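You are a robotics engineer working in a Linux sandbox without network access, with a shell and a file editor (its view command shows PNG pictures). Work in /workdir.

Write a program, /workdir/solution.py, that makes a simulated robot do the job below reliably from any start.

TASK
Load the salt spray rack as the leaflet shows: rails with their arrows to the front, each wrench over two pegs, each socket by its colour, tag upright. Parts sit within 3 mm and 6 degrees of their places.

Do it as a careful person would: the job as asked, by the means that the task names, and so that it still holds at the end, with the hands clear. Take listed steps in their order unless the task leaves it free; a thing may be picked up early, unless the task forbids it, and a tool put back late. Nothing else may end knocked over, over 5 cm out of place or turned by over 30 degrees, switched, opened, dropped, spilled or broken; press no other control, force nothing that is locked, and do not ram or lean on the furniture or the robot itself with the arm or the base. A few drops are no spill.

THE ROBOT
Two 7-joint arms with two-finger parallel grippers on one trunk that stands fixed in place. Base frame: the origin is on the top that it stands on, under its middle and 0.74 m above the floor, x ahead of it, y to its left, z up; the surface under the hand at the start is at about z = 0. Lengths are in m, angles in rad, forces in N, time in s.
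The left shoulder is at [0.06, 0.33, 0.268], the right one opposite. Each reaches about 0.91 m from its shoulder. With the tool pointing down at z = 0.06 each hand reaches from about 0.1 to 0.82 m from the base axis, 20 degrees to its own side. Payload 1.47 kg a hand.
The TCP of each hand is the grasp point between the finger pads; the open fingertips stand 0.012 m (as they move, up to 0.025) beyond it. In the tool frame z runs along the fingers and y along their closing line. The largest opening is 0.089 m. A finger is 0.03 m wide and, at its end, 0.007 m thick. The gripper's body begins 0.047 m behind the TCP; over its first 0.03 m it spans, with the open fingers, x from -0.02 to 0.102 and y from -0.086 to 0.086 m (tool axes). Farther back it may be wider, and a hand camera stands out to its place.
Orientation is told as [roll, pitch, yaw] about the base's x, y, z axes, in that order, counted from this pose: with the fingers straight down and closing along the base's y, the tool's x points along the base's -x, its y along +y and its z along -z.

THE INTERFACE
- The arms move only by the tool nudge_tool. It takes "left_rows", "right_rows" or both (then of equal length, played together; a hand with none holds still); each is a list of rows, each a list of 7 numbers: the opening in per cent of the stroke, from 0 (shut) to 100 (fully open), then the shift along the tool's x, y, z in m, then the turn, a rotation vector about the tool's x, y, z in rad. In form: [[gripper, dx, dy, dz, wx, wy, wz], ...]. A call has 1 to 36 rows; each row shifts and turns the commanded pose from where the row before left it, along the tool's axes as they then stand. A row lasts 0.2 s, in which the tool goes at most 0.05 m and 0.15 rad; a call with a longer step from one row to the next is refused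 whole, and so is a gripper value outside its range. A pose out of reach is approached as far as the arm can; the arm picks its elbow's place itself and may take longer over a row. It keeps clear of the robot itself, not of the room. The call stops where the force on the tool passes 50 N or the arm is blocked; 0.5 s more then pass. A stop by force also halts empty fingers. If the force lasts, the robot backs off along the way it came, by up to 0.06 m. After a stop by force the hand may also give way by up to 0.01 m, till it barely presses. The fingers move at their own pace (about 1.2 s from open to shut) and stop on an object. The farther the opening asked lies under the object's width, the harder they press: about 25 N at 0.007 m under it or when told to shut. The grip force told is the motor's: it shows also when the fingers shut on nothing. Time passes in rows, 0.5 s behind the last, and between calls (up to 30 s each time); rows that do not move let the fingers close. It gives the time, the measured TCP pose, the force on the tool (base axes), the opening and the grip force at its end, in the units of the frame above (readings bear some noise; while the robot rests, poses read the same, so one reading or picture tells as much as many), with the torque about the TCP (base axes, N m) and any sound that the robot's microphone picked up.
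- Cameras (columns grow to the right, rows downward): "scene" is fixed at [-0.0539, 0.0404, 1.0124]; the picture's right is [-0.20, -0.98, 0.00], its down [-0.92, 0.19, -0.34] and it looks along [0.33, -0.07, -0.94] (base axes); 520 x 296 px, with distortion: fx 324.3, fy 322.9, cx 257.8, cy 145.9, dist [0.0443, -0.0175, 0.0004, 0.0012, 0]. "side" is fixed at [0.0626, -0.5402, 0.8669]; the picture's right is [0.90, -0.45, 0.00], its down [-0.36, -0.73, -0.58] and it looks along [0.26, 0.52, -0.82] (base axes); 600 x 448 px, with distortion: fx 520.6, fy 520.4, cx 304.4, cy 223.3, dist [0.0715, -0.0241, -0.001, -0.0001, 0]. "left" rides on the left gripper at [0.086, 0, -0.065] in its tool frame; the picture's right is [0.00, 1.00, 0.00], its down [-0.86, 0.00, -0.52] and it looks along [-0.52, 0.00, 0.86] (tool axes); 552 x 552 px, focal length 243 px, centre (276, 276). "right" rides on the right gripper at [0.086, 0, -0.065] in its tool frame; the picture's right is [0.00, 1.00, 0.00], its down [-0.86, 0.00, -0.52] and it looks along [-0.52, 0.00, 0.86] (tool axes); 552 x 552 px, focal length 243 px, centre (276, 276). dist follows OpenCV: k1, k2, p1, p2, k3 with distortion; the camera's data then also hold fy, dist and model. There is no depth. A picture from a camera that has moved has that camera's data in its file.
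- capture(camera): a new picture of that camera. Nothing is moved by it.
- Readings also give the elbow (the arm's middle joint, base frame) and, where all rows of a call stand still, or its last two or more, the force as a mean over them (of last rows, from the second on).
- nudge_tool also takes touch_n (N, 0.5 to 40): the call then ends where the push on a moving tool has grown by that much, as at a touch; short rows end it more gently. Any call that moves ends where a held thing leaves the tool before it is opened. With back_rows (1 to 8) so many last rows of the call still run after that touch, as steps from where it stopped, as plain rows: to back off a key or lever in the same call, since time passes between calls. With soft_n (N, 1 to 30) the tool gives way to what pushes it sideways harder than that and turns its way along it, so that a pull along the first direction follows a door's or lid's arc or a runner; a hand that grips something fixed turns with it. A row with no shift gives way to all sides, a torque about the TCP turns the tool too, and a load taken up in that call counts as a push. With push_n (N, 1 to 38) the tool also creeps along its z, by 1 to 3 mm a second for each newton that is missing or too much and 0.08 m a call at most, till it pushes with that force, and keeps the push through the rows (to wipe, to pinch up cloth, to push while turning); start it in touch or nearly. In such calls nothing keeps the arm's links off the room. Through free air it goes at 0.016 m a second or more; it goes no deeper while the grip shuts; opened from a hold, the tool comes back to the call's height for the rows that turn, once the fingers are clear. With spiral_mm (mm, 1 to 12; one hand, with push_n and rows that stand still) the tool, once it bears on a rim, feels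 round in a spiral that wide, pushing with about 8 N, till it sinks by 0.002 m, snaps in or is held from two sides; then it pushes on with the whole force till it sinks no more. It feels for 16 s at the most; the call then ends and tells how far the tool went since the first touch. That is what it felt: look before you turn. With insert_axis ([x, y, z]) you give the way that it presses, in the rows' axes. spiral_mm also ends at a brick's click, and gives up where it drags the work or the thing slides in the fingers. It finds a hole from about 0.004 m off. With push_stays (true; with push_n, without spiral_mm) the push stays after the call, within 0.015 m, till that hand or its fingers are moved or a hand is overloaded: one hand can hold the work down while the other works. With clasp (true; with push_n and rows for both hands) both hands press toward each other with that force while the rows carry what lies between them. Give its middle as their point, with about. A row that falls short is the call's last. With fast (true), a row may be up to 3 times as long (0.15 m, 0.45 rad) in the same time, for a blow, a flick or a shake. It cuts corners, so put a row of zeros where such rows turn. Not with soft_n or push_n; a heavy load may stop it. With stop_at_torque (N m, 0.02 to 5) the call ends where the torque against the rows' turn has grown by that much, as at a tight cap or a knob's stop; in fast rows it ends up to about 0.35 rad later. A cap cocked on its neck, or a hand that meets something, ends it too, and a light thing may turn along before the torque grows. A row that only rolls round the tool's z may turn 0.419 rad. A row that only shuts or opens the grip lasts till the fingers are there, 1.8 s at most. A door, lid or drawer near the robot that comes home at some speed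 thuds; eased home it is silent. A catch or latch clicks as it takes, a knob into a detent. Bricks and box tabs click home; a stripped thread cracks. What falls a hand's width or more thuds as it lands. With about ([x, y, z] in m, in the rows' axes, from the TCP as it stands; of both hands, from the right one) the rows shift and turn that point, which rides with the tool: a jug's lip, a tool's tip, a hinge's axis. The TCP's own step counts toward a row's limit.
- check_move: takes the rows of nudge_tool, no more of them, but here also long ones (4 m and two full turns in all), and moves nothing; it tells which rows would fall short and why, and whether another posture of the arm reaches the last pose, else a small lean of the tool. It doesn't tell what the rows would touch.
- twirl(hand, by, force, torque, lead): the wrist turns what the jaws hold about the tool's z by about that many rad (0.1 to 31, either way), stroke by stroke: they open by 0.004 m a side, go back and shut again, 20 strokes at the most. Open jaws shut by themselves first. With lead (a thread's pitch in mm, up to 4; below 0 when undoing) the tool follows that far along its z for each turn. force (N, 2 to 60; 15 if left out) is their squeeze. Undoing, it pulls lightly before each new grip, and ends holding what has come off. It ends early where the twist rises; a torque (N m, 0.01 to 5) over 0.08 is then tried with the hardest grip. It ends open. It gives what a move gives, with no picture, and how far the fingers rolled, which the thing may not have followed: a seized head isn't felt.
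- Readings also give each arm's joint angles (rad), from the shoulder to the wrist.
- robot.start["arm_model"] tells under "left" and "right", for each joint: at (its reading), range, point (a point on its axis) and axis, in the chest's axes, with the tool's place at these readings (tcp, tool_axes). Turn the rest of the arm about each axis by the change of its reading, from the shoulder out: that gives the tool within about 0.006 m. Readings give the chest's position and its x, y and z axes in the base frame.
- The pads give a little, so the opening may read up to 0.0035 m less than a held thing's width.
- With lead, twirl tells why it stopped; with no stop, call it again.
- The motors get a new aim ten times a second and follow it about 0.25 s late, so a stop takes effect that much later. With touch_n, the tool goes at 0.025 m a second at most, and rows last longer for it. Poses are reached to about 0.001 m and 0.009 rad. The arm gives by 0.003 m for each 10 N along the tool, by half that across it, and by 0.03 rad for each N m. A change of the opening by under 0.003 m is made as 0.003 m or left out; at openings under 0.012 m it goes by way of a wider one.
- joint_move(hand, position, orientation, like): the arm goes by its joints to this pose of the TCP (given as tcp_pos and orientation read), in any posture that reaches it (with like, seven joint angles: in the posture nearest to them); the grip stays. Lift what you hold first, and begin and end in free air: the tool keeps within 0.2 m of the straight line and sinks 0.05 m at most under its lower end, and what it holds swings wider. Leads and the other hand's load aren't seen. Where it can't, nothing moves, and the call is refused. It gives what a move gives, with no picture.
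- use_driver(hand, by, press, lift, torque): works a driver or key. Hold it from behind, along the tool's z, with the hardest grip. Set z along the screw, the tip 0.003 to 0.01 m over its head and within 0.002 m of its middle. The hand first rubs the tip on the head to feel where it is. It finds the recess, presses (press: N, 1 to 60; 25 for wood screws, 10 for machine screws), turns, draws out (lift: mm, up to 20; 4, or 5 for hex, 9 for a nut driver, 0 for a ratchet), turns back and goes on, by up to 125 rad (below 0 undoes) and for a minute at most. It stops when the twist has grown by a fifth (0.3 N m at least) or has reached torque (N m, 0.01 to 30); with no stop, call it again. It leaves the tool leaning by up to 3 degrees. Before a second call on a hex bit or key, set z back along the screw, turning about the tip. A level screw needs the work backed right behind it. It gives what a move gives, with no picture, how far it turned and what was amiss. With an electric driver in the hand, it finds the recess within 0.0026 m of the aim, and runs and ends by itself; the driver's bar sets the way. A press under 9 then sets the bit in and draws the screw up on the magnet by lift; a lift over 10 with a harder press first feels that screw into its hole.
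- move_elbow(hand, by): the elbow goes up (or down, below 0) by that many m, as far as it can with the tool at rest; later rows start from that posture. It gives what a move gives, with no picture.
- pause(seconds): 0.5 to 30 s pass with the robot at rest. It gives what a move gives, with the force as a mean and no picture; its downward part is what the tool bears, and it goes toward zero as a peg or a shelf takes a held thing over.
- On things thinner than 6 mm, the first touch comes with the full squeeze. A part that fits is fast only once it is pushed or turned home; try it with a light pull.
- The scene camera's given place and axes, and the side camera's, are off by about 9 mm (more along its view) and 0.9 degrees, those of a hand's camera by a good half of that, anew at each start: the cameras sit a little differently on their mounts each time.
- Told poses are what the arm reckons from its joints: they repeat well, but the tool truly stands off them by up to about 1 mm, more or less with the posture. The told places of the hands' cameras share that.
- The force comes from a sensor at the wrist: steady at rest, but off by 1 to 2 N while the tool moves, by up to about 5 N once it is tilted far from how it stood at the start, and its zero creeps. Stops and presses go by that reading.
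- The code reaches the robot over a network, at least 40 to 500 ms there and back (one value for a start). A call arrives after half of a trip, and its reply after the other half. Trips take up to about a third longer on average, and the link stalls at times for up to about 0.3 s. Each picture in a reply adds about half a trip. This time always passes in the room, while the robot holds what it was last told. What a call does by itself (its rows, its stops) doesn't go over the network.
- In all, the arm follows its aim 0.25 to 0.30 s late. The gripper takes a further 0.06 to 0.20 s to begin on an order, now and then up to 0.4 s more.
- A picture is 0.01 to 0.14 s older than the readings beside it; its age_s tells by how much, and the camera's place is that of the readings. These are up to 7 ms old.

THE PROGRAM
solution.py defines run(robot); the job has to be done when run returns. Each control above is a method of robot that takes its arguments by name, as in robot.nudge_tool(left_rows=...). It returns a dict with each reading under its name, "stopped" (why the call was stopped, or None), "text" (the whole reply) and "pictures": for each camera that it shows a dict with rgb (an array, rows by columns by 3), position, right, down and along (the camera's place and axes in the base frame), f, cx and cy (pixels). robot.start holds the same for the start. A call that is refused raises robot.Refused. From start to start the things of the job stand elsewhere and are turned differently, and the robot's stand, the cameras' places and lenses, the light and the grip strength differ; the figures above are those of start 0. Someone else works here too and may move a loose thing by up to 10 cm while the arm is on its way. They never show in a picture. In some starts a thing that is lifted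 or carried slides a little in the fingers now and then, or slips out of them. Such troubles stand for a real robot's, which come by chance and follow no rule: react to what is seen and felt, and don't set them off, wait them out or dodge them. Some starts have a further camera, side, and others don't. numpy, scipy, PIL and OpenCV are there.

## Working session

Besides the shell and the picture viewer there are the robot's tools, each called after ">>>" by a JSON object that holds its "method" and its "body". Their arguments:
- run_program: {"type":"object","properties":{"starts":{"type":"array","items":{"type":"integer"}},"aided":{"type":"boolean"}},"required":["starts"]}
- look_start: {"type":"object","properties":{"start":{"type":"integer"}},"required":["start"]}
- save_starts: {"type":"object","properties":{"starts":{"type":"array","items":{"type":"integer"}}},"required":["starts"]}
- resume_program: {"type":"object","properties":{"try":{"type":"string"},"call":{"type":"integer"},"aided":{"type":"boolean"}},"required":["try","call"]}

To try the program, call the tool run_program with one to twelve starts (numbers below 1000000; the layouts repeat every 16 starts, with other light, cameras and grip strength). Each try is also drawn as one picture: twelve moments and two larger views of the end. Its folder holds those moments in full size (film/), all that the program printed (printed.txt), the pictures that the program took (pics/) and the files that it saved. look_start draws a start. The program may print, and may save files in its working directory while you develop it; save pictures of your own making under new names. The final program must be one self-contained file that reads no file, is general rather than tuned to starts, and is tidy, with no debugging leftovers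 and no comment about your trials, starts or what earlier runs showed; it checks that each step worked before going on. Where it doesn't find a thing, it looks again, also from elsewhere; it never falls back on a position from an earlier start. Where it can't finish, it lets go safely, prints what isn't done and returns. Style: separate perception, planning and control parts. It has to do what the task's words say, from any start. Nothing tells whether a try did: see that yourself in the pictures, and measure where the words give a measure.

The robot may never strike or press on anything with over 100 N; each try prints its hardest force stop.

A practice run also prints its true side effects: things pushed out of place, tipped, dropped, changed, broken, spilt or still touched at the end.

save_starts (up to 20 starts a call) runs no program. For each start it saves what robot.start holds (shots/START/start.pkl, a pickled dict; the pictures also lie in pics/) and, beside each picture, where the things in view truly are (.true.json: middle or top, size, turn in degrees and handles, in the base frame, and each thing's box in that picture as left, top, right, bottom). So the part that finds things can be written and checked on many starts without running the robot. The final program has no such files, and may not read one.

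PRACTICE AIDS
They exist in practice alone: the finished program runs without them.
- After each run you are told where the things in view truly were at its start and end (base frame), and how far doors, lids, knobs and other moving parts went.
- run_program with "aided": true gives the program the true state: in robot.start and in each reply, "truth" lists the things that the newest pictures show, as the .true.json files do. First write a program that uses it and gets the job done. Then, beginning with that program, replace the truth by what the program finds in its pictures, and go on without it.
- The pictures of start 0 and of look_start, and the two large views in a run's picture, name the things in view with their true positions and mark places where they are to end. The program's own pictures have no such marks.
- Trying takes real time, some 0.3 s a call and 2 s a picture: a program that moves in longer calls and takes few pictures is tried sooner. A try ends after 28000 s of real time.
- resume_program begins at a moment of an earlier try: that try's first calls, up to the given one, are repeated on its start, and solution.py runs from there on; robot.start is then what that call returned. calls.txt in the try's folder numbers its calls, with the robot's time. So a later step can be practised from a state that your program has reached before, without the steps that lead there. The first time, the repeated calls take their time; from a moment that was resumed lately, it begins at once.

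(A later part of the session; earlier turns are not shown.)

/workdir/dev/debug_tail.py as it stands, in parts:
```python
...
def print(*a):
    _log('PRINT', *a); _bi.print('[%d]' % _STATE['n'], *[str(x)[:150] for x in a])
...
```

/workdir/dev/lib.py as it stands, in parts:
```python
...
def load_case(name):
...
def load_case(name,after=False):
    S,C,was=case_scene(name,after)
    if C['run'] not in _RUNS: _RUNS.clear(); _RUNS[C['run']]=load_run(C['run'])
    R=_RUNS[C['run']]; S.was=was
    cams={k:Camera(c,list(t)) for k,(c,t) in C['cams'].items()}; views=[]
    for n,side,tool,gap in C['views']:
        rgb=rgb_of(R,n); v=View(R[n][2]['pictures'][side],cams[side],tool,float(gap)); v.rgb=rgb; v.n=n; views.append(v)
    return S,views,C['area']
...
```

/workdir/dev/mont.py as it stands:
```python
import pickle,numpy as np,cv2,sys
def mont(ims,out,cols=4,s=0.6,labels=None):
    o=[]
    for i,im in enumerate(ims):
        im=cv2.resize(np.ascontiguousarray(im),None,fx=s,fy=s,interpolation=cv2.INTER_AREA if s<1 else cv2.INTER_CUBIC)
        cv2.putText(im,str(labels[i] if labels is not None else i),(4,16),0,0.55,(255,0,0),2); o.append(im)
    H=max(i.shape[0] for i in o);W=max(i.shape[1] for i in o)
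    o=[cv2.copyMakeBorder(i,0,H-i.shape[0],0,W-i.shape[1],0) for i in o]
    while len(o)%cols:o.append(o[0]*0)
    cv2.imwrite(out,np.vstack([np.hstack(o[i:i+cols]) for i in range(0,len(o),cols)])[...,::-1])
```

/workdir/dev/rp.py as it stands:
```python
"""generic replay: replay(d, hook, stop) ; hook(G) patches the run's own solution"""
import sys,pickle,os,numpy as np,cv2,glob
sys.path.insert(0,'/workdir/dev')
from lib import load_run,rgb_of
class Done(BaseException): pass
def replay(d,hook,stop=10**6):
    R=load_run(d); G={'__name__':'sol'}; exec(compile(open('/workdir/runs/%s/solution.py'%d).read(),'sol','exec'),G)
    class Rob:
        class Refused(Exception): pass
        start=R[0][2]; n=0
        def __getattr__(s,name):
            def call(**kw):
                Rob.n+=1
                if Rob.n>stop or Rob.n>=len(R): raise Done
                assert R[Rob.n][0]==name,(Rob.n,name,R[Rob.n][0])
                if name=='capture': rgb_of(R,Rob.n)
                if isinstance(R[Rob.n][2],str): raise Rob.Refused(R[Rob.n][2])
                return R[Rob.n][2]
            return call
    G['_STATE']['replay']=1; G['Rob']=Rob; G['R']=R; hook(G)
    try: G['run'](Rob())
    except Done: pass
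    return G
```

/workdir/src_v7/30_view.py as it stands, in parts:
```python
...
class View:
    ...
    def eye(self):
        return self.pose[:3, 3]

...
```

```bash
cd /workdir; export OMP_NUM_THREADS=1; awk -F'[][ ]' '$2>=440 && $2<=850' runs/033_start122/log.txt | grep -v "   path" | cut -c1-200 | head -70; sed -n 50,175p src/40_scene.py
```

```text
[443 1002.4]    match silver wrench 0.66 2 [ 0.22 -0.01  0.12  0.01 -0.03  0.06]
[443 1002.4] picked silver wrench gap 12.3 [  0.56   0.12  22.75 179.82  -0.12  -0.03]
[448 1015.7]    hold True [-0.24 -0.03  3.06  0.    0.16  0.07] 0.72
[450 1020.0]    hold True [-0.    0.32 -0.01  0.   -0.   -0.11] 0.74
[451 1022.3]    lower left -0.3
[455 1026.7]    match silver wrench 0.65 3 [ 0.08  0.25  0.13  0.04 -0.11 -0.14]
[455 1026.7] let go silver wrench [-499.97   22.16  -35.89    0.15   -0.14   90.09]
[455 1026.7] plan silver wrench 1 RELAY w25 cost 5.80 gap 38 lean 50/50 tw -2.0/-1.6 [0.131, 0.59, 0.029]
[457 1032.0] straighten left [0.508, -0.506, -0.606, 2.066, -0.279, 1.51, -0.712] [-0.297, -0.398, 0.0, 2.082, -0.003, 1.459, -0.984]
[460 1036.6]    match silver wrench 0.73 3 [ 0.2   0.26  0.43 -0.02  0.28  0.24]
[460 1036.6]    match silver wrench 0.73 3 [-0.04  0.    0.37  0.01  0.22 -0.  ]
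[460 1036.6]    match silver wrench 0.70 3 [-0.05  0.01  0.22 -0.02  0.09 -0.  ]
[460 1036.6] plan silver wrench 1 RELAY w25 cost 5.91 gap 38 lean 50/50 tw -2.0/-1.6 [0.131, 0.59, 0.029]
[462 1040.1]    match silver wrench 0.73 3 [ 0.09 -0.16  0.12 -0.07 -0.08 -0.04]
[467 1047.2]    match silver wrench 0.68 2 [-0.22 -0.04 -0.15  0.02  0.02 -0.08]
[467 1047.2] picked silver wrench gap 24.8 [ 46.52   0.01  90.47 162.87   0.06  76.55]
[468 1050.6] STOPPED nudge_tool stopped in row 14 (left hand): the held thing left the tool; the commanded pose is now the measured one [('left_wrist_force', [0.3, -0.1, -0.4]), ('left_wrist_torque', 
[471 1055.2] PRINT Trying again: the part has slipped out of the left hand.
[478 1069.2] search [('silver wrench', ([226, 589, 5], [0.0, 0.01, 1.0], 'R', np.float64(0.66)))]
[482 1095.5] PRINT face silver wrench up folds 1 [226. 589.   5.]
[482 1095.5] plan silver wrench 1 final w12 cost 3.98 gap 25 lean 0/0 tw -1.0/-0.6 [0.226, 0.589, 0.028]
[485 1098.7]    match silver wrench 0.72 3 [-0.12 -0.04 -0.21 -0.07 -0.06 -0.2 ]
[485 1098.7]    match silver wrench 0.72 3 [-0.    0.   -0.05 -0.07  0.02 -0.  ]
[485 1098.7]    match silver wrench 0.69 3 [-0.08  0.03  0.17 -0.08 -0.16 -0.04]
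[485 1098.7] plan silver wrench 1 final w12 cost 4.04 gap 25 lean 1/0 tw -1.0/-0.6 [0.226, 0.589, 0.028]
[487 1102.3]    match silver wrench 0.69 3 [ 0.01  0.01 -0.04 -0.01  0.08  0.11]
[491 1107.9]    match silver wrench 0.68 2 [-0.05 -0.1  -0.05  0.01  0.04 -0.13]
[491 1107.9] picked silver wrench gap 12.3 [  0.43   0.12  22.81 179.95  -0.22   0.1 ]
[494 1114.6] STOPPED nudge_tool stopped in row 14 (left hand): the held thing left the tool; the commanded pose is now the measured one [('left_wrist_force', [0.2, 0.0, -0.4]), ('left_wrist_torque', [
[494 1114.6] PRINT Trying again: the part has slipped out of the left hand.
[504 1132.7] search [('silver wrench', ([292, 209, 22], [-0.98, -0.16, 0.15], 'F', np.float64(0.42)))]
[508 1167.1] PRINT face silver wrench up folds 1 lost
[525 1199.0] search [('silver wrench', ([329, -595, 10], [0.01, -0.71, 0.71], 'F', np.float64(0.41)))]
[529 1236.7] PRINT face silver wrench up folds 1 lost
[529 1236.7] PRINT Trying again: the silver wrench was not found.
[536 1250.8] search [('silver wrench', 'LOST')]
[553 1313.1] search [('silver wrench', ([328, -586, 14], [-0.03, -0.77, 0.64], 'F', np.float64(0.56)))]
[558 1355.9] PRINT face silver wrench up folds 1 lost
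[558 1355.9] PRINT Trying again: the silver wrench was not found.
[565 1369.9] search [('silver wrench', 'LOST')]
[582 1430.1] search [('silver wrench', ([330, -586, 14], [-0.03, -0.76, 0.65], 'R', np.float64(0.52)))]
[587 1472.8] PRINT face silver wrench up folds 1 lost
[587 1472.8] PRINT Trying again: the silver wrench was not found.
[594 1486.6] search [('silver wrench', 'LOST')]
[611 1541.7] search [('silver wrench', ([331, -586, 14], [-0.03, -0.76, 0.65], 'R', np.float64(0.45)))]
[616 1584.3] PRINT face silver wrench up folds 1 lost
[616 1584.3] PRINT Trying again: the silver wrench was not found.
[623 1598.3] search [('silver wrench', ([309, -540, 11], [-0.02, 1.0, -0.01], 'R', np.float64(0.14)))]
[627 1624.1] PRINT face silver wrench up folds 1 lost
[644 1661.4] search [('silver wrench', ([372, -586, 21], [-0.02, -0.75, 0.66], 'F', np.float64(0.46)))]
[649 1704.0] PRINT face silver wrench up folds 1 lost
[649 1704.0] PRINT Trying again: the silver wrench was not found.
[656 1718.0] search [('silver wrench', 'LOST')]
[673 1773.4] search [('silver wrench', ([373, -586, 21], [-0.02, -0.76, 0.65], 'R', np.float64(0.46)))]
[678 1816.1] PRINT face silver wrench up folds 1 lost
[678 1816.1] PRINT Trying again: the silver wrench was not found.
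[685 1830.1] search [('silver wrench', 'LOST')]
[702 1882.7] search [('silver wrench', ([371, -586, 21], [-0.02, -0.77, 0.64], 'R', np.float64(0.48)))]
[707 1925.1] PRINT face silver wrench up folds 1 lost
[707 1925.1] PRINT Trying again: the silver wrench was not found.
[714 1939.1] search [('silver wrench', 'LOST')]
[731 1989.5] search [('silver wrench', ([351, -578, 23], [0.03, -0.74, 0.68], 'F', np.float64(0.41)))]
[736 2032.0] PRINT face silver wrench up folds 1 lost
[736 2032.0] PRINT Trying again: the silver wrench was not found.
[743 2046.0] search [('silver wrench', ([299, -590, 14], [-0.0, 1.0, -0.1], 'R', np.float64(0.45)))]
[747 2077.8] PRINT face silver wrench up folds 1 lost
[764 2114.8] search [('silver wrench', 'LOST')]
[764 2114.8] PRINT Trying again: the silver wrench was not found.
[772 2162.5] search [('silver wrench', 'LOST')]
[790 2222.6] search [('silver wrench', ([323, -414, 6], [0.01, -0.95, 0.3], 'F', np.float64(0.51)))]
    @property
    def body(self):
        return Body(self.kind.shape, self.pose)


class Thing(Body):
    """A loose thing where it was last seen. It is lost until found, and once that place shows empty."""

    def __init__(self, kind):
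        super().__init__(kind.shape, raised(NOWHERE, kind.stand))
        self.kind, self.lost, self.slack = kind, True, RESTING
        self.home = self.pose           # where it was last seen at rest
        self.mates = []                 # the things that go along with it
        self.strayed = False            # whether it has had to be searched for, and so may have turned over
        self.leads = []                 # where searches have put it since it was last in the hand
        self.face_down = False          # whether it lies on its lettering
        self.folds = 0                  # how often it has been folded over for that reason

    def mates_at(self, place):
        """Its mates, if it were at that place. They go along only while it is upright."""
        return [Body(mate.shape, place @ inverse(self.pose) @ mate.pose) for mate in self.mates if place[2, 2] > 0.98]

    def move(self, place):
        bodies = self.mates_at(place)
        for mate, body in zip(self.mates, bodies):
            mate.pose = body.pose
        self.pose, self.home, self.lost, self.mates = place, place, False, self.mates if bodies else []

    def match(self, place, views, slack, reaches, blockers, axes=None):
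        """The credit and the pose of its best fit to the views near that place."""
        body = fit(Body(self.shape, place), views, slack, reaches, blockers, axes, self.mates_at(place))
        return credit(body, views, [*blockers, *self.mates_at(body.pose)]), body.pose

    def finds(self, mosaic, ways, slacks, blockers=()):
        """Its fits at the most likely places of the mosaic, where it rests in one of the (pose, period) ways."""
        def may_be(body):
            return (ROBOT.shape.clearance(body.skin[::5]).min() > -4 * MM
                    and likeness(body, mosaic.views, blockers)[1] > 0.2)

        places = [(score - 0.04 * rank * (len(ways) > 1), place) for rest, period in ways
                  for rank, (score, place) in enumerate(mosaic.places(self.shape, rest, period, 8))]
        places = sorted(places, key=lambda entry: -entry[0])[:12 + 2 * len(ways)]
        least = 0.6 * places[0][0] * (len(ways) == 1)
        places = [place for score, place in places if score > least and may_be(Body(self.shape, place))]
        reaches = np.geomspace(2.8 * mosaic.cell / MM, 2.5, 4)
        return [Find(*self.match(place, mosaic.views, slack, reaches, blockers), self.kind, slack)
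                for place, slack in itertools.product(places, slacks)]

    def fallen_finds(self, mosaic, known, goals):
        """The same for any way of resting, be it cocked in one of its goals.

        The best fits are shaken, in case they have caught on wrong edges.
        """
        def trust(find):
            letdowns = sum(np.linalg.norm(find.body.middle - lead) < 0.02 for lead in self.leads)
            return (0.9 if find.slack is FALLEN else 1) * 0.87 ** min(letdowns, 3)

        def sound(finds):
            finds = [replace(find, credit=find.credit * trust(find)) for find in finds
                     if borne(find.body, [*known, *self.mates_at(find.pose)])]
            return sorted(finds, key=lambda find: -find.credit)

        def cocked(goal):
            for axis, angle in itertools.product((X, Y), (-0.4, -0.15, 0.15, 0.4)):
                start = raised(goal, 5 * MM) @ pose(self.shape.middle, turn(angle * axis)) @ pose(-self.shape.middle)
                yield Find(*self.match(start, mosaic.views, FALLEN, WIDE[1:], known), kind, FALLEN)

        def shaken(find):
            middle, long = pose(find.body.middle), np.ptp(self.shape.corners[:, 0]) > 0.1
            for share, change in zip(np.linspace(-1, 1, 14), itertools.cycle(kind.lookalikes(True))):
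                shakes = (stepped(chance.normal(0, find.slack * scale)) for scale in (0.6, (1, 1, 1, 3, 3, 1)))
                nudge, jolt = (middle @ shake @ inverse(middle) @ find.pose @ change for shake in shakes)
                slid = find.pose @ pose(0.055 * share * X)
                spun = middle @ flat_pose(0, 0, 0, 2.7 * share) @ inverse(middle) @ find.pose
                for start, reaches in ((nudge, NEAR), (jolt, WIDE[1:]), (slid if long else spun, WIDE[1:])):
                    yield Find(*self.match(start, mosaic.views, find.slack, reaches, known), kind, find.slack)

        kind, chance = self.kind, np.random.default_rng(0)
        rests = [flat_pose(0, 0, kind.stand), *kind.rests(np.array([0, PLATE, 28, 42]) * MM)]
        ways = [(rest, kind.period if rest[2, 2] ** 2 > 0.99 else 2 * np.pi) for rest in rests]
        finds = sound([*self.finds(mosaic, ways, [RESTING, FALLEN], known), *itertools.chain(*map(cocked, goals))])
        for slack, upright in itertools.product((RESTING, FALLEN), (False, True)):
            alike = [find for find in finds if find.slack is slack and (abs(find.pose[2, 2]) > 0.8) == upright]
            if alike and finds[0].credit < 0.7:
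                finds = sound([*shaken(alike[0])]) + finds
                finds.sort(key=lambda find: -find.credit)
        return finds

    def read_features(self, views, blockers, fallen=False):
        """Settles which it has of the poses that look nearly alike."""
        def worth(score, place):
            return score + 3 * sum(printed(Body(self.shape, place), view, blockers) for view in views)

        if len(changes := self.kind.lookalikes(fallen)) > 1:
            fits = [self.match(self.pose @ change, views, self.slack, NEAR, blockers) for change in changes]
            self.move(max(fits, key=lambda entry: worth(*entry))[1])


class Hold:
    """A part in the hand. The camera rides with it, so its picture stays the same unless it slides."""
    STILL = np.array([0.01 * MM, MM, 0.01 * MM, 0.02 * DEG, 0.002 * DEG, 0.2 * DEG])     # along the tool's axes
    SLIDING = np.array([MM, 0.5 * MM, 3 * MM, 0.02 * DEG, 1.5 * DEG, 0.2 * DEG])

    def __init__(self, part, view):
        self.part, self.gap = part, view.gap
        self.shape, self.pose = as_seen(part, view), inverse(view.tool) @ part.pose
        self.down = -view.tool[2, :3]       # the way that its weight drew it as it was lifted
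        self.edge_on = part.kind is TAG and abs(self.pose[1, 1]) > 0.9

    def measure_droop(self, view):
        """Finds how far the tag has slid. Seen edge-on, only the end of its colour in the picture tells that."""
        drops = np.arange(0, 25, 0.5) * MM
        corners = apply(self.pose, self.shape.corners * (1, 0, 1)) + drops[:, None, None] * self.down
        outlines = view.project(apply(view.tool, corners))
        ends = outlines[np.arange(len(drops)), outlines[..., 1].argmin(1)]
        gains = sample(view.paint('gold'), [ends - (0, 0.5)], cv2.INTER_LINEAR)[0] / 255 - 0.5
        worth = np.cumsum(gains * -np.diff(ends[:, 1], prepend=ends[0, 1])) - 0.8 * (drops > 0) - 30 * drops
        self.pose = shifted(self.pose, drops[worth.argmax()] * self.down)

    def update(self, view):
        """Brings the part's pose in the tool's frame up to date, and tells whether the view shows the part."""
        def fitted(drop, slack, reaches):
            start = Body(self.shape, view.tool @ shifted(self.pose, drop * self.down))
            body = fit(start, [view], slack, reaches, (), view.tool)
            match = Match(body, view, 2)
            return match.support() / match.weight.sum() if match.size else 0, inverse(view.tool) @ body.pose
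```

View /workdir/runs/033_start122/film.png

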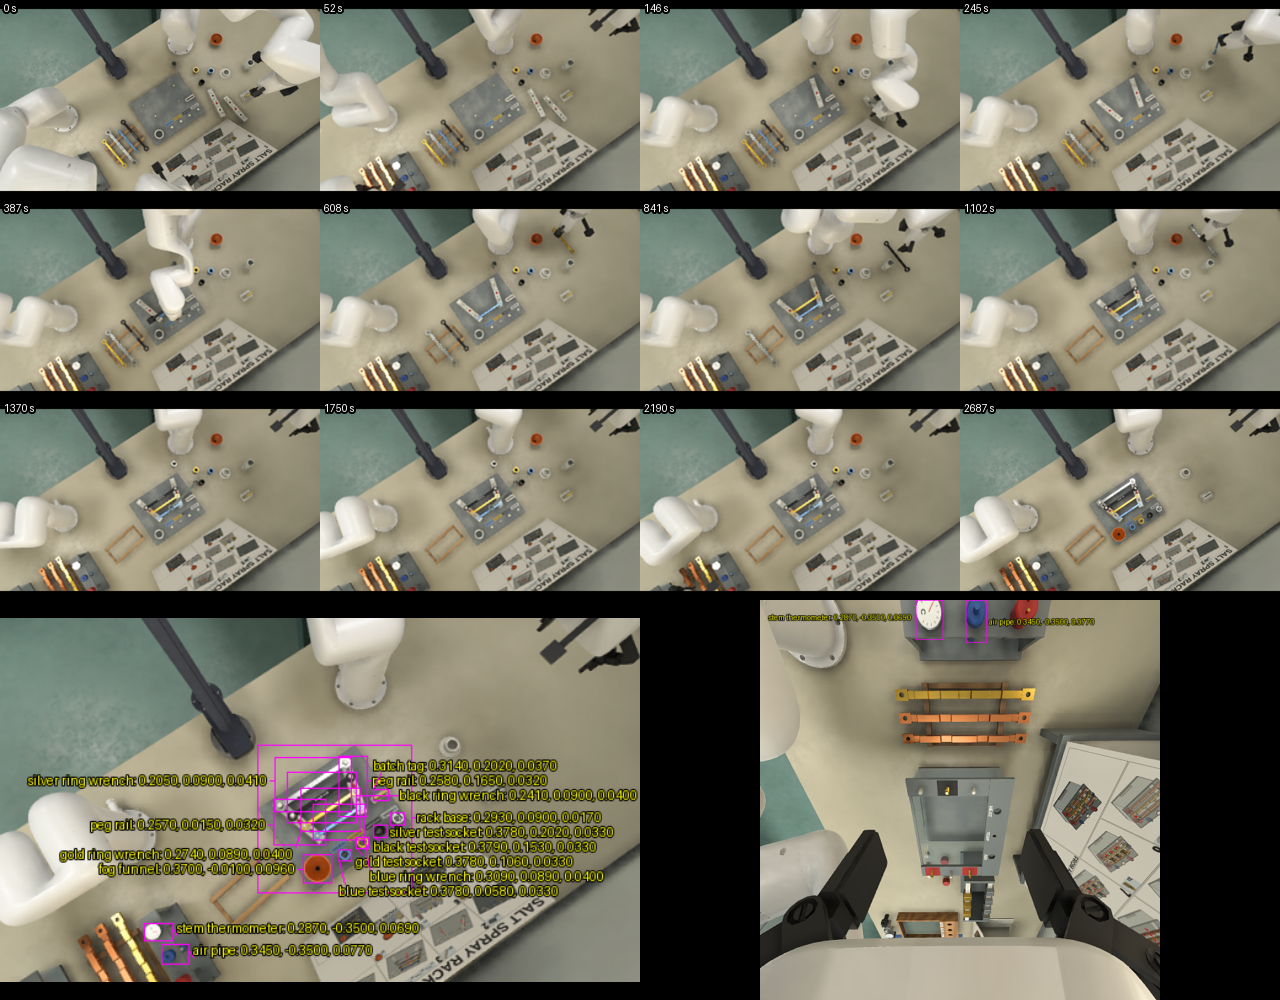

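```bash
cd /workdir; export OMP_NUM_THREADS=1; awk -F'[][ ]' '$2>=790 && $2<=850' runs/033_start122/log.txt | grep -v "   path" | cut -c1-200 | head -30; sed -n 185,300p src/40_scene.py; cat dev/cases.py; sed -n 1,95p src/35_search.py
```

```text
[790 2222.6] search [('silver wrench', ([323, -414, 6], [0.01, -0.95, 0.3], 'F', np.float64(0.51)))]
[795 2264.4] PRINT face silver wrench up folds 1 lost
[795 2264.4] PRINT Trying again: the silver wrench was not found.
[802 2278.4] search [('silver wrench', ([363, -420, 17], [0.03, 0.98, -0.2], 'F', np.float64(0.33)))]
[806 2304.3] PRINT face silver wrench up folds 1 lost
[823 2340.7] search [('silver wrench', ([289, 188, 39], [0.17, 0.24, 0.96], 'F', np.float64(0.55)))]
[827 2377.5] PRINT face silver wrench up folds 1 [288. 187.  36.]
[827 2377.5] plan silver wrench 1 final w12 cost 4.19 gap 19 lean 20/0 tw -1.2/-0.6 [0.291, 0.203, 0.055]
[830 2381.7]    match silver wrench 0.66 3 [ 0.15  0.06  0.31  0.46 -4.8   1.45]
[830 2381.7]    match silver wrench 0.69 3 [-0.18 -0.49 -1.51 -0.8  -0.76  0.37]
[830 2381.7]    match silver wrench 0.66 3 [-0.13 -0.58 -1.28 -0.8  -1.18  0.5 ]
[830 2381.7] plan silver wrench 1 final w12 cost 3.49 gap 19 lean 17/0 tw -1.2/-0.6 [0.289, 0.203, 0.054]
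[832 2385.8]    match silver wrench 0.72 3 [-0.29 -0.56 -2.1  -1.05  0.61 -0.13]
[836 2391.5]    match silver wrench 0.64 2 [ 0.76  0.03 -0.25  0.38 -1.15  0.35]
[836 2391.5] picked silver wrench gap 12.3 [  10.33   -0.5    22.29 -179.45    0.07    1.34]
[840 2397.2]    hold True [-0.    0.19 -0.    0.   -0.   -0.04] 0.73
[840 2397.2]    match rack 0.83 3 [-0.01 -0.14 -0.79  0.04 -0.22  0.02]
[842 2401.3]    hold True [-0.   -0.04 -0.01  0.   -0.   -0.06] 0.67
[842 2401.3]    match rack 0.82 3 [-0.13  0.08 -0.34  0.1  -0.09  0.07]
[843 2405.7]    lower left 0.5
[847 2410.0]    match rack 0.82 3 [-0.04  0.09 -0.54  0.1  -0.1  -0.02]
[847 2410.0]    match silver wrench 0.67 3 [ 0.42 -0.54  0.33  0.29 -0.32 -0.01]
[847 2410.0] let go silver wrench [ 0.54  0.42  0.33  0.32  0.29 -0.01]
[847 2410.0] plan silver socket 1 final w25 cost 2.12 gap 38 lean 30/30 tw -0.2/-0.3 [0.141, 0.227, 0.041]
[850 2415.8]    match silver socket 0.65 3 [-0.19  0.27  0.04 -0.16  0.27  0.73]
[850 2415.8]    match silver socket 0.65 3 [-0.06 -0.02 -0.   -0.1   0.19  0.26]
[850 2415.8]    match silver socket 0.65 3 [ -0.1    0.09  -0.06  -0.1    0.17 -12.89]
[850 2415.8]    match silver socket 0.49 3 [-0.08 -0.08 -0.03 -0.11  0.04  2.65]
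[850 2415.8]    match silver socket 0.64 3 [-0.05  0.03 -0.04 -0.03  0.23 12.92]
[850 2415.8]    match black socket 0.68 3 [ 2.76  2.07  0.   -0.42 -0.46  0.63]


class Scene:
    def __init__(self):
        self.rack, self.tag_holder = Thing(RACK), Thing(TAG_HOLDER)
        self.parts = [Thing(step.kind) for step in STEPS]
        self.furniture = [Thing(kind) for kind in FURNITURE]
        self.of_kind(TAG)[0].mates = [self.tag_holder]

    def of_kind(self, kind):
        return [thing for thing in (*self.parts, *self.furniture) if thing.kind is kind]

    @property
    def surroundings(self):
        return Body(SURROUNDINGS, self.of_kind(INSTRUMENT_STAND)[0].pose)

    def others(self, *left_out):
        things = (self.rack, self.tag_holder, *self.furniture, *self.parts)
        return [ROBOT, *(thing for thing in things if thing.pose[2, 3] > -1 and thing not in left_out)]

    def find_rack(self, views):
        """Finds the rack before the cameras are calibrated, and calibrates them roughly on it."""
        for _, place in Mosaic(views, TABLE, 6 * MM).places(RACK.shape, pose(), RACK.period, 2):
            body = Body(RACK.shape, place)
            calibrate([body], views, (22, 16, 12, 8, 5, 3))
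            if credit(body, views) > FOUND:
                return self.rack.move(body.pose)
            for view in views:
                view.camera.correction = pose()

    def search(self, things, views, area=TABLE, fallen=False):
        """Searches the area for lost things: as they are laid out or, if fallen, resting in any way."""
        @cache
        def mosaic_of(cell, colour):
            masked = [body for body in known if colour is None or colour in body.shape.paint]
            return Mosaic([view.without(masked) for view in views], area, cell)

        known = self.others(*things, *(mate for thing in things for mate in thing.mates))
        known = [body for body in known if body is ROBOT or body is self.tag_holder or not body.lost]
        finds = []
        for kind, thing in {thing.kind: thing for thing in things}.items():
            vivid = fallen and kind.shape.colour in VIVID
            mosaic = mosaic_of(6 * MM if kind.shape.radius > 0.11 else 2.5 * MM, kind.shape.colour if vivid else None)
            if fallen and kind.grips:
                goals = [self.goal(step) for step in STEPS if step.kind is kind and not self.rack.lost]
                likely = [(goal, SEATED) for goal in goals]
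                likely += [(other.home, RESTING) for other in things if other.kind is kind]
                finds += [Find(*thing.match(place, views, slack, NEAR, known), kind, RESTING)
                          for place, slack in likely]
                finds += thing.fallen_finds(mosaic, known, goals)
            else:
                finds += thing.finds(mosaic, [(flat_pose(0, 0, kind.stand), kind.period)], [RESTING])
        for find in sorted(finds, key=lambda find: -find.credit):
            thing = next((thing for thing in things if thing.lost and thing.kind is find.kind), None)
            if thing and find.credit > FOUND and not any(overlap(find.body, other) for other in known):
                thing.move(find.pose)
                thing.slack, thing.strayed = find.slack, fallen
                thing.leads += [thing.middle] * fallen
                thing.read_features(views, known, fallen)
                known.append(thing)

    def check(self, thing, views, slack=None, least=FOUND):
        """Refines a thing's pose from views that show it, or finds that it is lost."""
        blockers = self.others(thing, *thing.mates)
        for reaches in (NEAR, WIDE):
            score, place = thing.match(thing.pose, views, thing.slack if slack is None else slack, reaches, blockers)
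            if score > (0.5 if reaches is NEAR else least):
                return thing.move(place)
        thing.lost = True

    def check_rack(self, view):
        """Places the rack as this one view has it, which takes out the arm's error in its present posture."""
        self.rack.move(flat_pose(*self.rack.pose[:2, 3], 0, yaw_of(self.rack.pose)))
        self.check(self.rack, [view], slack_of(3, 0.1, 0.3, 2), GONE)
        self.rack.lost &= view.shows(self.rack.skin[::4], self.others(self.rack)).mean() > 0.15

    def check_seat(self, part, views):
        """Checks a part that should be in its place, also against the chance that it has stuck higher up."""
        blockers = self.others(part)
        self.check(part, views, SEATED)
        stuck, _ = part.match(raised(part.pose, 5 * MM), views, FALLEN, WIDE, blockers)
        part.lost |= stuck > credit(part, views, blockers) + 0.06

    def review(self, views):
        """Checks the loose parts that the views show well: they may have been moved or knocked over."""
        for part in self.loose_parts():
            blockers = self.others(part, *part.mates)
            showing = [view for view in views if view.shows(part.skin[::4], blockers).mean() > 0.8]
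            if showing and credit(part, showing, blockers) < FOUND:
                self.check(part, showing, least=GONE if len(showing) == 1 else FOUND)

    def loose_parts(self):
        return [part for part in self.parts if not part.lost and part not in self.rack.mates]

    def goal(self, step):
        """Where a step's part belongs. The funnel goes by the tube, which has some play in its ring."""
        goal = self.rack.pose @ step.place
        if step.kind is FUNNEL:
            tube = self.of_kind(TUBE)[0]
            goal[:2, 3] = apply(tube.pose, (0, 0, 68 * MM))[:2]
        return goal

    def sits(self, part, step):
        """Whether the part is in the step's place, well within the 3 mm and 6 degrees allowed."""
        if part.lost or part.kind is not step.kind:
            return False
        error = inverse(self.rack.pose @ step.place) @ part.pose
        twist = part.kind.period and np.abs(wrap(yaw_of(error) - part.kind.turns)).min()
        return (np.linalg.norm(apply(error, part.shape.middle) - part.shape.middle) < 2.7 * MM
                and max(twist, angle_between(error[:3, 2], Z)) < 5 * DEG)

    def steps_left(self):
        """The steps that are not done. The parts of the others now go along with the rack."""
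        self.rack.mates = [part for part in self.parts if any(self.sits(part, step) for step in STEPS)]
        return [step for step in STEPS if not any(self.sits(part, step) for part in self.rack.mates)]
"""cases.py run... : replays and dumps the first fallen search after each drop (and every search that left the part lost)"""
from rp import *
def dump(d):
    if os.path.exists('/workdir/runs/%s/cases.pkl'%d):
        for C in pickle.load(open('/workdir/runs/%s/cases.pkl'%d,'rb')): pickle.dump(dict(C,run=d),open('/workdir/dev/cases/%s_%d.pkl'%(d,C['n']),'wb'))
        return
    d,_,stop=d.partition(':')
    def hook(G):
        J=[]; init=G['Job'].__init__
        def i2(s,r): init(s,r); J.append(s)
        G['Job'].__init__=i2; look=G['Arm'].look
        def l2(s): v=look(s); v.n=G['Rob'].n; v.side=s.side; return v
        G['Arm'].look=l2; f=G['Scene'].search
        def search(s,things,views,area=G['TABLE'],fallen=False):
            T=[s.rack,s.tag_holder]+s.furniture+s.parts; n=G['Rob'].n
            C=dict(run=d,n=n,poses=[t.pose for t in T],homes=[t.home for t in T],lost=[t.lost for t in T],mates=[[T.index(m) for m in t.mates] for t in T],area=area,
              views=[(v.n,v.side,v.tool,float(v.gap)) for v in views],cams={a.side:(a.camera.correction,list(a.camera.tints)) for a in J[0].arms},tools=[a.tool for a in J[0].arms])
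            f(s,things,views,area,fallen)
            C['after']=[(t.pose,t.lost,t.slack is G['FALLEN']) for t in T]
            if fallen: pickle.dump(C,open('/workdir/dev/cases/%s_%d.pkl'%(d,n),'wb'))
        G['Scene'].search=search
    replay(d,hook,int(stop or 10**6))
for d in sys.argv[1:]: dump(d)


# ======================================================================================
# Perception 2: searching the table for a thing
# ======================================================================================

class Mosaic:
    """The views laid over each other on a level grid. At a thing's own heights they agree on it."""

    def __init__(self, views, area, cell):
        self.views, self.cell = views, cell
        self.origin = np.array(area[0], float)
        self.size = tuple(int(count) for count in (np.array(area[1]) - self.origin) / cell + 1)
        self.images = [np.uint8(cv2.GaussianBlur(view.image, (0, 0), 0.3 * cell * view.focal / view.eye[2]) + 0.5)
                       for view in views]
        self.layers = {}

    def laid(self, view, image, height):
        corner = np.c_[(self.cell, 0, 0), (0, self.cell, 0), (*self.origin, height) - view.eye]
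        lens = np.array([[view.focal, 0, view.centre[0]], [0, view.focal, view.centre[1]], [0, 0, 1]])
        return cv2.warpPerspective(image, lens @ view.pose[:3, :3].T @ corner, self.size,
                                   flags=cv2.INTER_LINEAR | cv2.WARP_INVERSE_MAP)

    def shares(self, height):
        """Each view's share in each cell, out of 255: near views count most."""
        if (height, 'shares') not in self.layers:
            x, y = (self.origin[k] + self.cell * np.arange(self.size[k], dtype=np.float32) for k in (0, 1))
            weights = []
            for view in self.views:
                seen = cv2.erode(self.laid(view, view.free, height), None) * (view.eye[2] > height + 0.03)
                reach = (x - view.eye[0]) ** 2 + (y[:, None] - view.eye[1]) ** 2 + (height - view.eye[2]) ** 2
                weights.append((seen / reach).astype(np.float32))
            self.layers[height, 'shares'] = np.uint8(np.array(weights) * (255 / (sum(weights) + 1.5)))
        return self.layers[height, 'shares']

    def layer(self, height, colour=None):
        """A paint's colour at that height or, with none, the edges as doubled-angle vectors."""
        if (height, colour) not in self.layers:
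            total = 0
            for view, image, share in zip(self.views, self.images, self.shares(height)):
                share = np.float32(share) / 255
                if colour:
                    total += share / 255 * self.laid(view, view.paint(colour), height)
                    continue
                flat = self.laid(view, image, height)
                dx, dy = (cv2.Sobel(flat, cv2.CV_32F, *order, scale=1 / 8) for order in ((1, 0), (0, 1)))
                xx, yy, xy = (cv2.transform(a * b, np.ones((1, 3))) for a, b in ((dx, dx), (dy, dy), (dx, dy)))
                total += share / (xx + yy + 120) * np.array([xx - yy, 2 * xy])
            self.layers[height, colour] = total
        return self.layers[height, colour]

    def template(self, shape, rest):
        """What shows of a resting shape from above: (point, layer, weight, edge's angle) for each mark."""
        eye = apply(inverse(rest), (0, 0, 50))
        points, tangents, real = shape.edges_from(eye)
        real &= ~shape.hides(points, eye) & (np.abs(tangents @ rest[2, :3]) < 0.9)
        groups = [(None, points[real], tangents[real] @ rest[:3, :3].T, 90)]
        if shape.mirrors and abs(rest[2, 2]) < 0.1:
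            crest = shape.skin[shape.skin @ rest[2, :3] > 9.5 * MM]
            groups.append((None, crest, np.broadcast_to(rest[:3, 2], crest.shape), 40))
        colours = sorted(set(shape.paint) - {None})
        groups += [(colour, shape.skin[shape.paint == colour], None, 40 // len(colours)) for colour in colours]
        marks, step = [], 1.5 * self.cell
        for colour, points, tangents, count in groups:
            chosen = np.random.default_rng(0).permutation(len(points))[:count]
            for k, point in zip(chosen, apply(rest, points[chosen])):
                layer = self.layer(step * round(point[2] / step), colour)
                weight = (0.4 / len(colours) if colour else 1) / len(chosen)
                marks.append((point, layer, weight, None if colour else np.arctan2(*tangents[k, 1::-1])))
        return marks

    def places(self, shape, rest, period, count):
        """The most likely poses of a shape that rests in the given way, turned by up to the period."""
        marks = self.template(shape, rest)
        width, height = self.size
        best, best_yaw = np.full((height, width), -1, np.float32), np.zeros((height, width))
        pad = int(max(np.linalg.norm(mark[0][:2]) for mark in marks) / self.cell) + 2
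        for yaw in np.linspace(0, period, int(period * max(pad / 2, 7)) + 1, endpoint=False):
            total, spin = np.zeros((height + 2 * pad, width + 2 * pad), np.float32), turn((0, 0, yaw))
            for point, layer, weight, angle in marks:
                column, row = pad - np.rint((spin @ point)[:2] / self.cell).astype(int)
                window = total[row:row + height, column:column + width]
                if angle is None:
                    cv2.scaleAdd(layer, weight, window, window)
                else:
                    cv2.scaleAdd(layer[0], -weight * np.cos(2 * (angle + yaw)), window, window)
                    cv2.scaleAdd(layer[1], -weight * np.sin(2 * (angle + yaw)), window, window)
            score = total[pad:-pad, pad:-pad]
            best_yaw[score > best] = yaw
            np.maximum(best, score, out=best)
        rows, columns = np.nonzero(best == cv2.dilate(best, np.ones((9, 9))))
        order = np.argsort(-best[rows, columns])[:count]
        return [(best[row, column], flat_pose(*self.origin + self.cell * np.array([column, row]), 0,
                                              best_yaw[row, column]) @ rest)
                for row, column in zip(rows[order], columns[order])]
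```

```bash
cd /workdir/dev; export OMP_NUM_THREADS=1; python3 cases.py 033_start122; ls cases | grep -v S_ | wc -l; ls cases | grep 033; cat > v122.py <<'E'
from lib import *
S,V,area=load_case('033_start122_504')
print([(v.n,v.eye.round(2)) for v in V], area)
mont([v.rgb for v in V],'/workdir/v/a.png',3,1.0,[v.n for v in V])
E
python3 v122.py; cat e5.py e6.py | head -80
```

```text
359
033_start122_120.pkl
033_start122_146.pkl
033_start122_216.pkl
033_start122_262.pkl
033_start122_287.pkl
033_start122_314.pkl
033_start122_381.pkl
033_start122_407.pkl
033_start122_478.pkl
033_start122_504.pkl
033_start122_525.pkl
033_start122_536.pkl
033_start122_553.pkl
033_start122_565.pkl
033_start122_582.pkl
033_start122_594.pkl
033_start122_611.pkl
033_start122_623.pkl
033_start122_644.pkl
033_start122_656.pkl
033_start122_673.pkl
033_start122_685.pkl
033_start122_702.pkl
033_start122_714.pkl
033_start122_731.pkl
033_start122_743.pkl
033_start122_764.pkl
033_start122_772.pkl
033_start122_790.pkl
033_start122_802.pkl
033_start122_823.pkl
[(500, array([0.26, 0.13, 0.24])), (502, array([0.34, 0.13, 0.24])), (504, array([0.32, 0.21, 0.24]))] [[ 0.06 -0.07]
 [ 0.5   0.37]]
from ed import *
S='src/40_scene.py'
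span(S,"    def finds(self","    def fallen_finds",'''    def finds(self, mosaic, ways, slacks, blockers=()):
        """Its fits at the most likely places of the mosaic, where it rests in one of the (pose, period) ways."""
        def may_be(body):
            return (ROBOT.shape.clearance(body.skin[::5]).min() > -4 * MM
                    and likeness(body, mosaic.views, blockers)[1] > 0.2)

        places = [entry for rest, period in ways for entry in mosaic.places(self.shape, rest, period, 8)]
        places = sorted(places, key=lambda entry: -entry[0])[:20]
        least = 0.6 * places[0][0] * (len(ways) == 1)
        places = [place for score, place in places if score > least and may_be(Body(self.shape, place))]
        reaches = np.geomspace(2.8 * mosaic.cell / MM, 2.5, 4)
        return [Find(*self.match(place, mosaic.views, slack, reaches, blockers), self.kind, slack)
                for place, slack in itertools.product(places, slacks)]

''')
from lib import *
for name in case_names(sys.argv[1]):
    S,C,was=case_scene(name,True)
    if not any(len(p.shape.print) and not p.lost for p in was): continue
    S,views,area=load_case(name,True)
    for p in S.was:
        if p.lost or not len(p.shape.print): continue
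        bl=S.others(p,*p.mates); F=[p.match(p.pose@c,views,p.slack,NEAR,bl) for c in p.kind.lookalikes(True)]
        E=np.array([[s,sum(printed(Body(p.shape,q),v,bl) for v in views)] for s,q in F])
        print(name[4:],len(views),p.kind.name,(p.middle/MM).round().astype(int),p.pose[:3,2].round(1)+0,'cr %.2f %.2f'%tuple(E[:,0]),'pr %.2f %.2f'%tuple(E[:,1]),flush=True)
```

View /workdir/v/a.png

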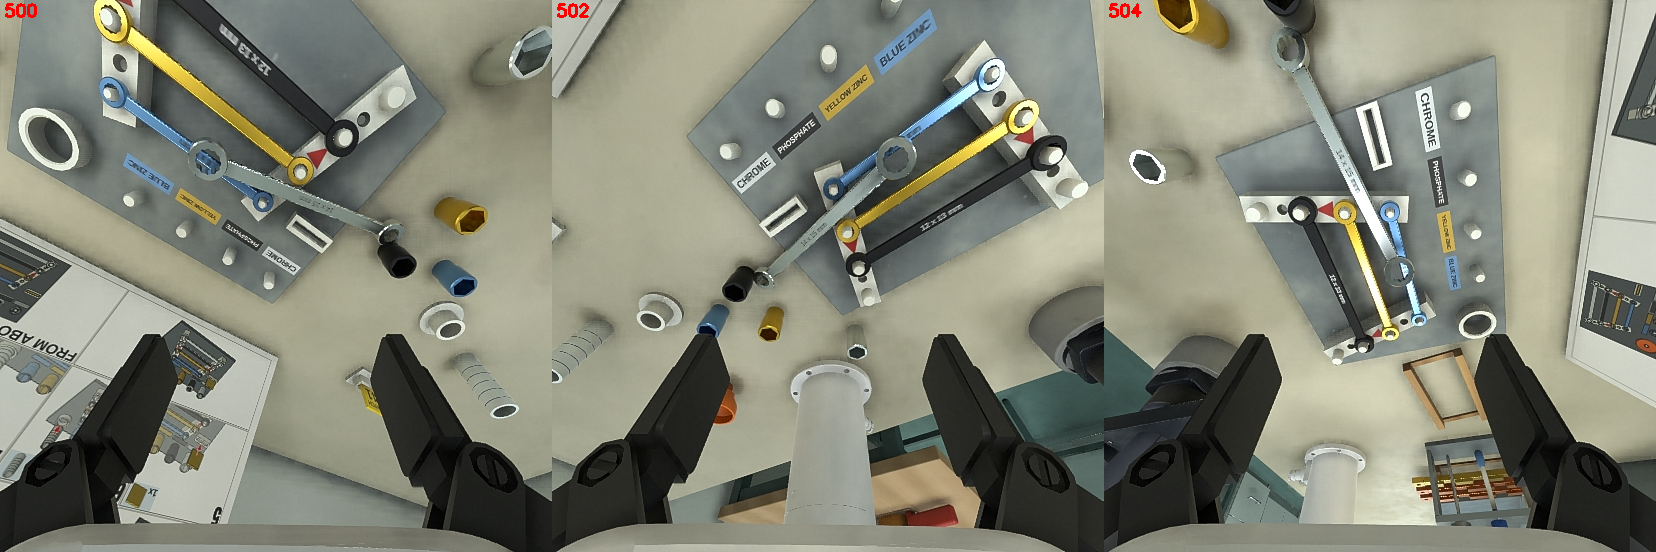

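```bash
cd /workdir/dev; grep -l "load_case" *.py | tr '\n' ' '; echo; cat sc.py q.py q2.py 2>/dev/null | head -70; grep -n "SURROUNDINGS\|^TABLE" -A3 ../src/20_things.py ../src/35_search.py ../src/40_scene.py | head -50; grep -n "def rests" -B32 -A32 ../src/20_things.py; sed -n 1,50p ../src/40_scene.py
```

```text
cv.py e6.py lib.py q.py t1.py t11.py t12.py t4.py t5.py t9.py v122.py 
from lib import *
NAME={'rail':'peg rail','tag':'batch tag','tube':'collector tube','funnel':'fog funnel','instrument stand':'air pipe'}
def tname(k): return NAME.get(k.name) or k.name.replace(' wrench',' ring wrench').replace(' socket',' test socket')
out={}
for i in map(int,sys.argv[1:]):
    f=SURVEYS[i]; views,cams,T,bp=loadcal(f); t=time.time()
    S=Scene(); S.rack.pose=bp; S.rack.lost=False
    S.search(S.furniture,views); t1=time.time(); S.search(S.parts,views)
    s=''
    for th in S.furniture+S.parts:
        if th.lost: s+=' | LOST '+th.kind.name; continue
        c=th.middle; d=min([np.linalg.norm(c[:2]-t_['centre'][:2]) for t_ in T if t_['name']==tname(th.kind)]+[np.nan])
        s+=' | %s %.1f %.2f'%(th.kind.name[:2]+th.kind.name.split()[-1][:1],d*1000,credit(th,views,S.others(th)))
    print(i,'%.0f+%.0fs'%(t1-t,time.time()-t1),s,flush=True)
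    pickle.dump([th.pose for th in [S.rack,S.tag_holder]+S.furniture+S.parts],open('scene%d.pkl'%i,'wb'))
from lib import *
for n in (255,259):
    S,views,area=load_case('022_start92_%d'%n); tag=S.of_kind(TAG)[0]; known=S.others(tag,S.tag_holder)
    print(tag.mates, v6(tag.home), v6(S.tag_holder.pose))
    sc,p=tag.match(tag.home,views,RESTING,NEAR,known); print(n,sc,v6(p),likeness(Body(tag.shape,p),views,known))
    sc,p=tag.match(tag.home,views,FALLEN,WIDE,known); print(n,sc,v6(p),likeness(Body(tag.shape,p),views,known))
ims=[]
for v in views:
    c=np.clip(v.project(tag.middle),60,492).astype(int); ims.append(overlay(v,[Body(tag.shape,tag.home)],3,(c[0]-45,c[1]-45,c[0]+45,c[1]+45),known))
mont(ims,'/workdir/v/a.png',5,1)
from ed import *
sub('src/10_geom.py','''        self.skin, self.paint = np.zeros((0, 3)), np.zeros(0, object)
''','''        self.skin, self.paint = np.zeros((0, 3)), np.zeros(0, object)
        self.print = np.zeros((0, 2, 3))    # points and normals of the dark print that marks its upper end
''')
sub('src/20_things.py','''    for x, y in itertools.product(np.linspace(-14, 14, 9), (-2, 2)):
        shape.line((x, y, 35.5), (x, y, 40.5))          # the lettering near its top
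''','''    shape.print = np.array([(np.array([x, 2 * side, 38]) * MM, side * Y) for x in range(-14, 15) for side in (-1, 1)])
''')
sub('src/20_things.py','''    shape.circle(0, 0, 75, 11.85)
''','''    shape.circle(0, 0, 75, 11.85)
    normals = [turn(angle * DEG * Z) @ X for angle in range(0, 360, 6)]
    shape.print = np.array([((15 * normal + 66 * Z) * MM, normal) for normal in normals])
''')
s=open('/workdir/src/35_search.py').read()
s+='''

def printed(body, view, blockers):
    """How plainly the view shows a dark band where the body's print should be; below 0 if it is missing."""
    points, normals = apply(body.pose, body.shape.print[:, 0]), body.shape.print[:, 1] @ body.pose[:3, :3].T
    points = points[((unit(view.eye - points) * normals).sum(1) > 0.3) & view.shows(points, blockers)]
    if len(points) < 8:
        return 0
    rows = points + np.array([-5.5, 5.5, -1, -0.5, 0, 0.5, 1])[:, None, None] * MM * body.pose[:3, 2]
    lightness = np.log(sample(view.image, view.project(rows)).mean((1, 2)) + 8)
    return lightness[:2].min() - lightness[2:].min() - 0.015
'''
open('/workdir/src/35_search.py','w').write(s)
sub('src/40_scene.py','''        if len(changes := self.kind.lookalikes(fallen)) > 1:
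            fits = [self.match(self.pose @ change, views, self.slack, NEAR, blockers) for change in changes]
            self.move(max(fits, key=lambda entry: entry[0])[1])
''','''        def worth(score, place):
            return score + 3 * sum(printed(Body(self.shape, place), view, blockers) for view in views)

        if len(changes := self.kind.lookalikes(fallen)) > 1:
            fits = [self.match(self.pose @ change, views, self.slack, NEAR, blockers) for change in changes]
            self.move(max(fits, key=lambda entry: worth(*entry))[1])
''')
sub('src/70_job.py','''        """Looks into both ends of a part that may have fallen over, and settles anew how it lies."""
        _, azimuth = self.stand_by(part.middle)
        for heading in np.arctan2(part.pose[1, 2], part.pose[0, 2]) + np.array([0, np.pi]):
''','''        """Looks at both ends or faces of a part that may have fallen over, and settles anew how it lies."""
        _, azimuth = self.stand_by(part.middle)
        x, y, _ = part.pose[:3, 1 if part.kind is TAG else 2]
        for heading in np.arctan2(y, x) + np.array([0, np.pi]):
../src/20_things.py:270:SURROUNDINGS = surroundings_shape()
../src/20_things.py-271-
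../src/20_things.py-272-
../src/20_things.py-273-@dataclass(eq=False)
--
../src/40_scene.py:7:TABLE = np.array([(-0.12, -0.68), (0.8, 0.65)])
../src/40_scene.py-8-ROBOT = Body(robot_shape(), pose())
../src/40_scene.py-9-NOWHERE = pose((0, 0, -10))
../src/40_scene.py-10-FOUND, GONE = 0.36, 0.24                # the credit that shows a thing to be at a place, or not to be there
--
../src/40_scene.py:199:        return Body(SURROUNDINGS, self.of_kind(INSTRUMENT_STAND)[0].pose)
../src/40_scene.py-200-
../src/40_scene.py-201-    def others(self, *left_out):
../src/40_scene.py-202-        things = (self.rack, self.tag_holder, *self.furniture, *self.parts)
195-    return [Grip((0, 0, height), (np.cos(angle), np.sin(angle), 0), width, depths, cost, offsets)
196-            for angle in np.arange(0, 180, 15) * DEG]
197-
198-
199-@dataclass(eq=False)
200-class Kind:
201-    """A sort of thing."""
202-    name: str
203-    shape: Shape
204-    period: float = 2 * np.pi           # the turn about z after which it fits as before; 0 if it is round
205-    stand: float = 0.0                  # the height of its frame where it is laid out
206-    grips: list = ()
207-    tumbles: tuple = ()                 # turns (degrees) that bring it from upright to another way to rest
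208-    fine_period: float = None           # the turn after which even its fine features are as the leaflet shows
209-    guises: tuple = (0,)                # the turns about z (degrees) that only fine features tell apart
210-    two_ended: bool = False             # whether it looks nearly the same end for end
211-    lettered: bool = False              # whether only its lettering tells its upper face from the lower one
212-
213-    @property
214-    def turns(self):
215-        """The turns about z at which it fits its place."""
216-        return np.arange(0, 2 * np.pi - 1e-6, self.period or 15 * DEG)
217-
218-    def as_shown(self, yaw):
219-        """Whether that turn leaves even its fine features as the leaflet shows them."""
220-        return not self.fine_period or np.cos(2 * np.pi * yaw / self.fine_period) > 0.99
221-
222-    def lookalikes(self, fallen):
223-        """The changes of its pose that only its fine features tell."""
224-        ends = [pose(), pose(2 * self.shape.middle, DOWN)] if fallen and self.two_ended else [pose()]
225-        return [end @ flat_pose(0, 0, 0, yaw * DEG) for end in ends for yaw in self.guises]
226-
227:    def rests(self, heights):
228-        """The poses in which it may rest on surfaces of these heights, its middle over the origin."""
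229-        for height, tumble in itertools.product(heights, ((0, 0, 0), *self.tumbles)):
230-            rotation = turn(np.multiply(tumble, DEG))
231-            x, y, _ = rotation @ self.shape.middle
232-            yield pose((-x, -y, height - (self.shape.corners @ rotation[2]).min()), rotation)
233-
234-
235-def wrench_kind(colour):
236-    half, radius, *_, width = WRENCHES[colour]
237-    spots = [x for x in range(-60, 61, 10) if abs(x) < half - radius - 17]
238-    grips = [Grip((x, 0, 0), axis, across, (8, 2.2), abs(x) / 15)
239-             for x in spots for axis, across in ((Y, width), (Z, 5))]
240-    return Kind(f'{colour} wrench', wrench_shape(colour), np.pi, 16.5 * MM, grips, tumbles=((90, 0, 0), (57, 0, 0)),
241-                fine_period=2 * np.pi, guises=(0, 180), lettered=True)
242-
243-
244-def socket_kind(colour):
245-    grips = round_grips(27, 25.4, (9, 3)) + round_grips(21, 25.4, (3,), 3, (-9, 9))
246-    grips.append(Grip((0, 0, 19), Z, 38, (8, 2), 2, (0, -9, 9)))
247-    return Kind(f'{colour} socket', socket_shape(colour), 0, grips=grips, tumbles=OVER,
248-                fine_period=np.pi / 3, guises=(0, 15, 30, 45), two_ended=True)
249-
250-
251-OVER = ((90, 0, 0), (180, 0, 0))
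252-RACK = Kind('rack', rack_shape())
253-RAIL = Kind('rail', rail_shape(), tumbles=((0, 90, 0), (0, -90, 0), (90, 0, 0), (-90, 0, 0)), guises=(0, 180),
254-            grips=[Grip((0, y, 13), X, 22, (8, 2), abs(y) / 40) for y in range(-54, 55, 18)]
255-            + [Grip((0, y, 18), Z, 36, (9, 6), 2 + abs(y) / 40, (0, -7, 7)) for y, _ in RAIL_PEGS.values()])
256-TAG = Kind('tag', tag_shape(), np.pi, 6 * MM, tumbles=((90, 0, 0), (0, 90, 0)), two_ended=True,
257-           grips=[Grip((0, 0, 34), Y, 4, (12, 4)), Grip((0, 0, 23), Y, 4, (1, -9), 1.5, (0, -12, 12)),
258-                  Grip((0, 0, 34), X, 36, (12, 4, 0.5), 1.5), Grip((0, 0, 12), X, 36, (4, 0.5), 3),
259-                  Grip((0, 0, 23), Z, 46, (4, 0.5), 3, (0, -12, 12))]


# ======================================================================================
# Perception 3: the scene
# ======================================================================================

TABLE = np.array([(-0.12, -0.68), (0.8, 0.65)])
ROBOT = Body(robot_shape(), pose())
NOWHERE = pose((0, 0, -10))
FOUND, GONE = 0.36, 0.24                # the credit that shows a thing to be at a place, or not to be there
RESTING, SEATED, FALLEN = slack_of(4, 0.3, 0.4, 5), slack_of(1.5, 0.5, 0.3, 2), slack_of(4, 6, 3, 6)
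VIVID = ('blue', 'gold', 'orange')      # paints that no other one is taken for
WIDE, NEAR = (10, 6, 4, 2.5, 2), (4, 2.5, 2)


def credit(body, views, blockers=()):
    """How well the views show the body there. White takes on the table's colour in the shade, so it counts less."""
    edges, colours = likeness(body, views, blockers)
    return max(edges * min(1, colours / 0.6), edges - 0.3 if body.shape.colour == 'white' else 0)


def overlap(a, b):
    """Whether two bodies take up the same room."""
    if np.linalg.norm(a.middle - b.middle) > a.shape.radius + b.shape.radius:
        return False
    return any(np.mean(one.shape.clearance(apply(inverse(one.pose), other.skin[::5])) < 0.5 * MM) > 0.4
               for one, other in ((a, b), (b, a)))


def borne(body, others):
    """Whether the body rests on something: it neither floats nor has sunk into the table."""
    points = np.vstack([apply(body.pose, body.shape.corners), body.skin])
    gaps = (other.shape.clearance(apply(inverse(other.pose), points)).min() for other in others
            if np.linalg.norm(other.middle - body.middle) < other.shape.radius + body.shape.radius)
    return points[:, 2].min() > -4.5 * MM and min([points[:, 2].min(), *gaps]) < 4 * MM


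def around(point, reach):
    return np.clip([point[:2] - reach, point[:2] + reach], *TABLE)


@dataclass
class Find:
    """A place where a thing of that kind may be, and the slack that its way of resting leaves it."""
    credit: float
    pose: np.ndarray
    kind: Kind
    slack: np.ndarray

    @property
```

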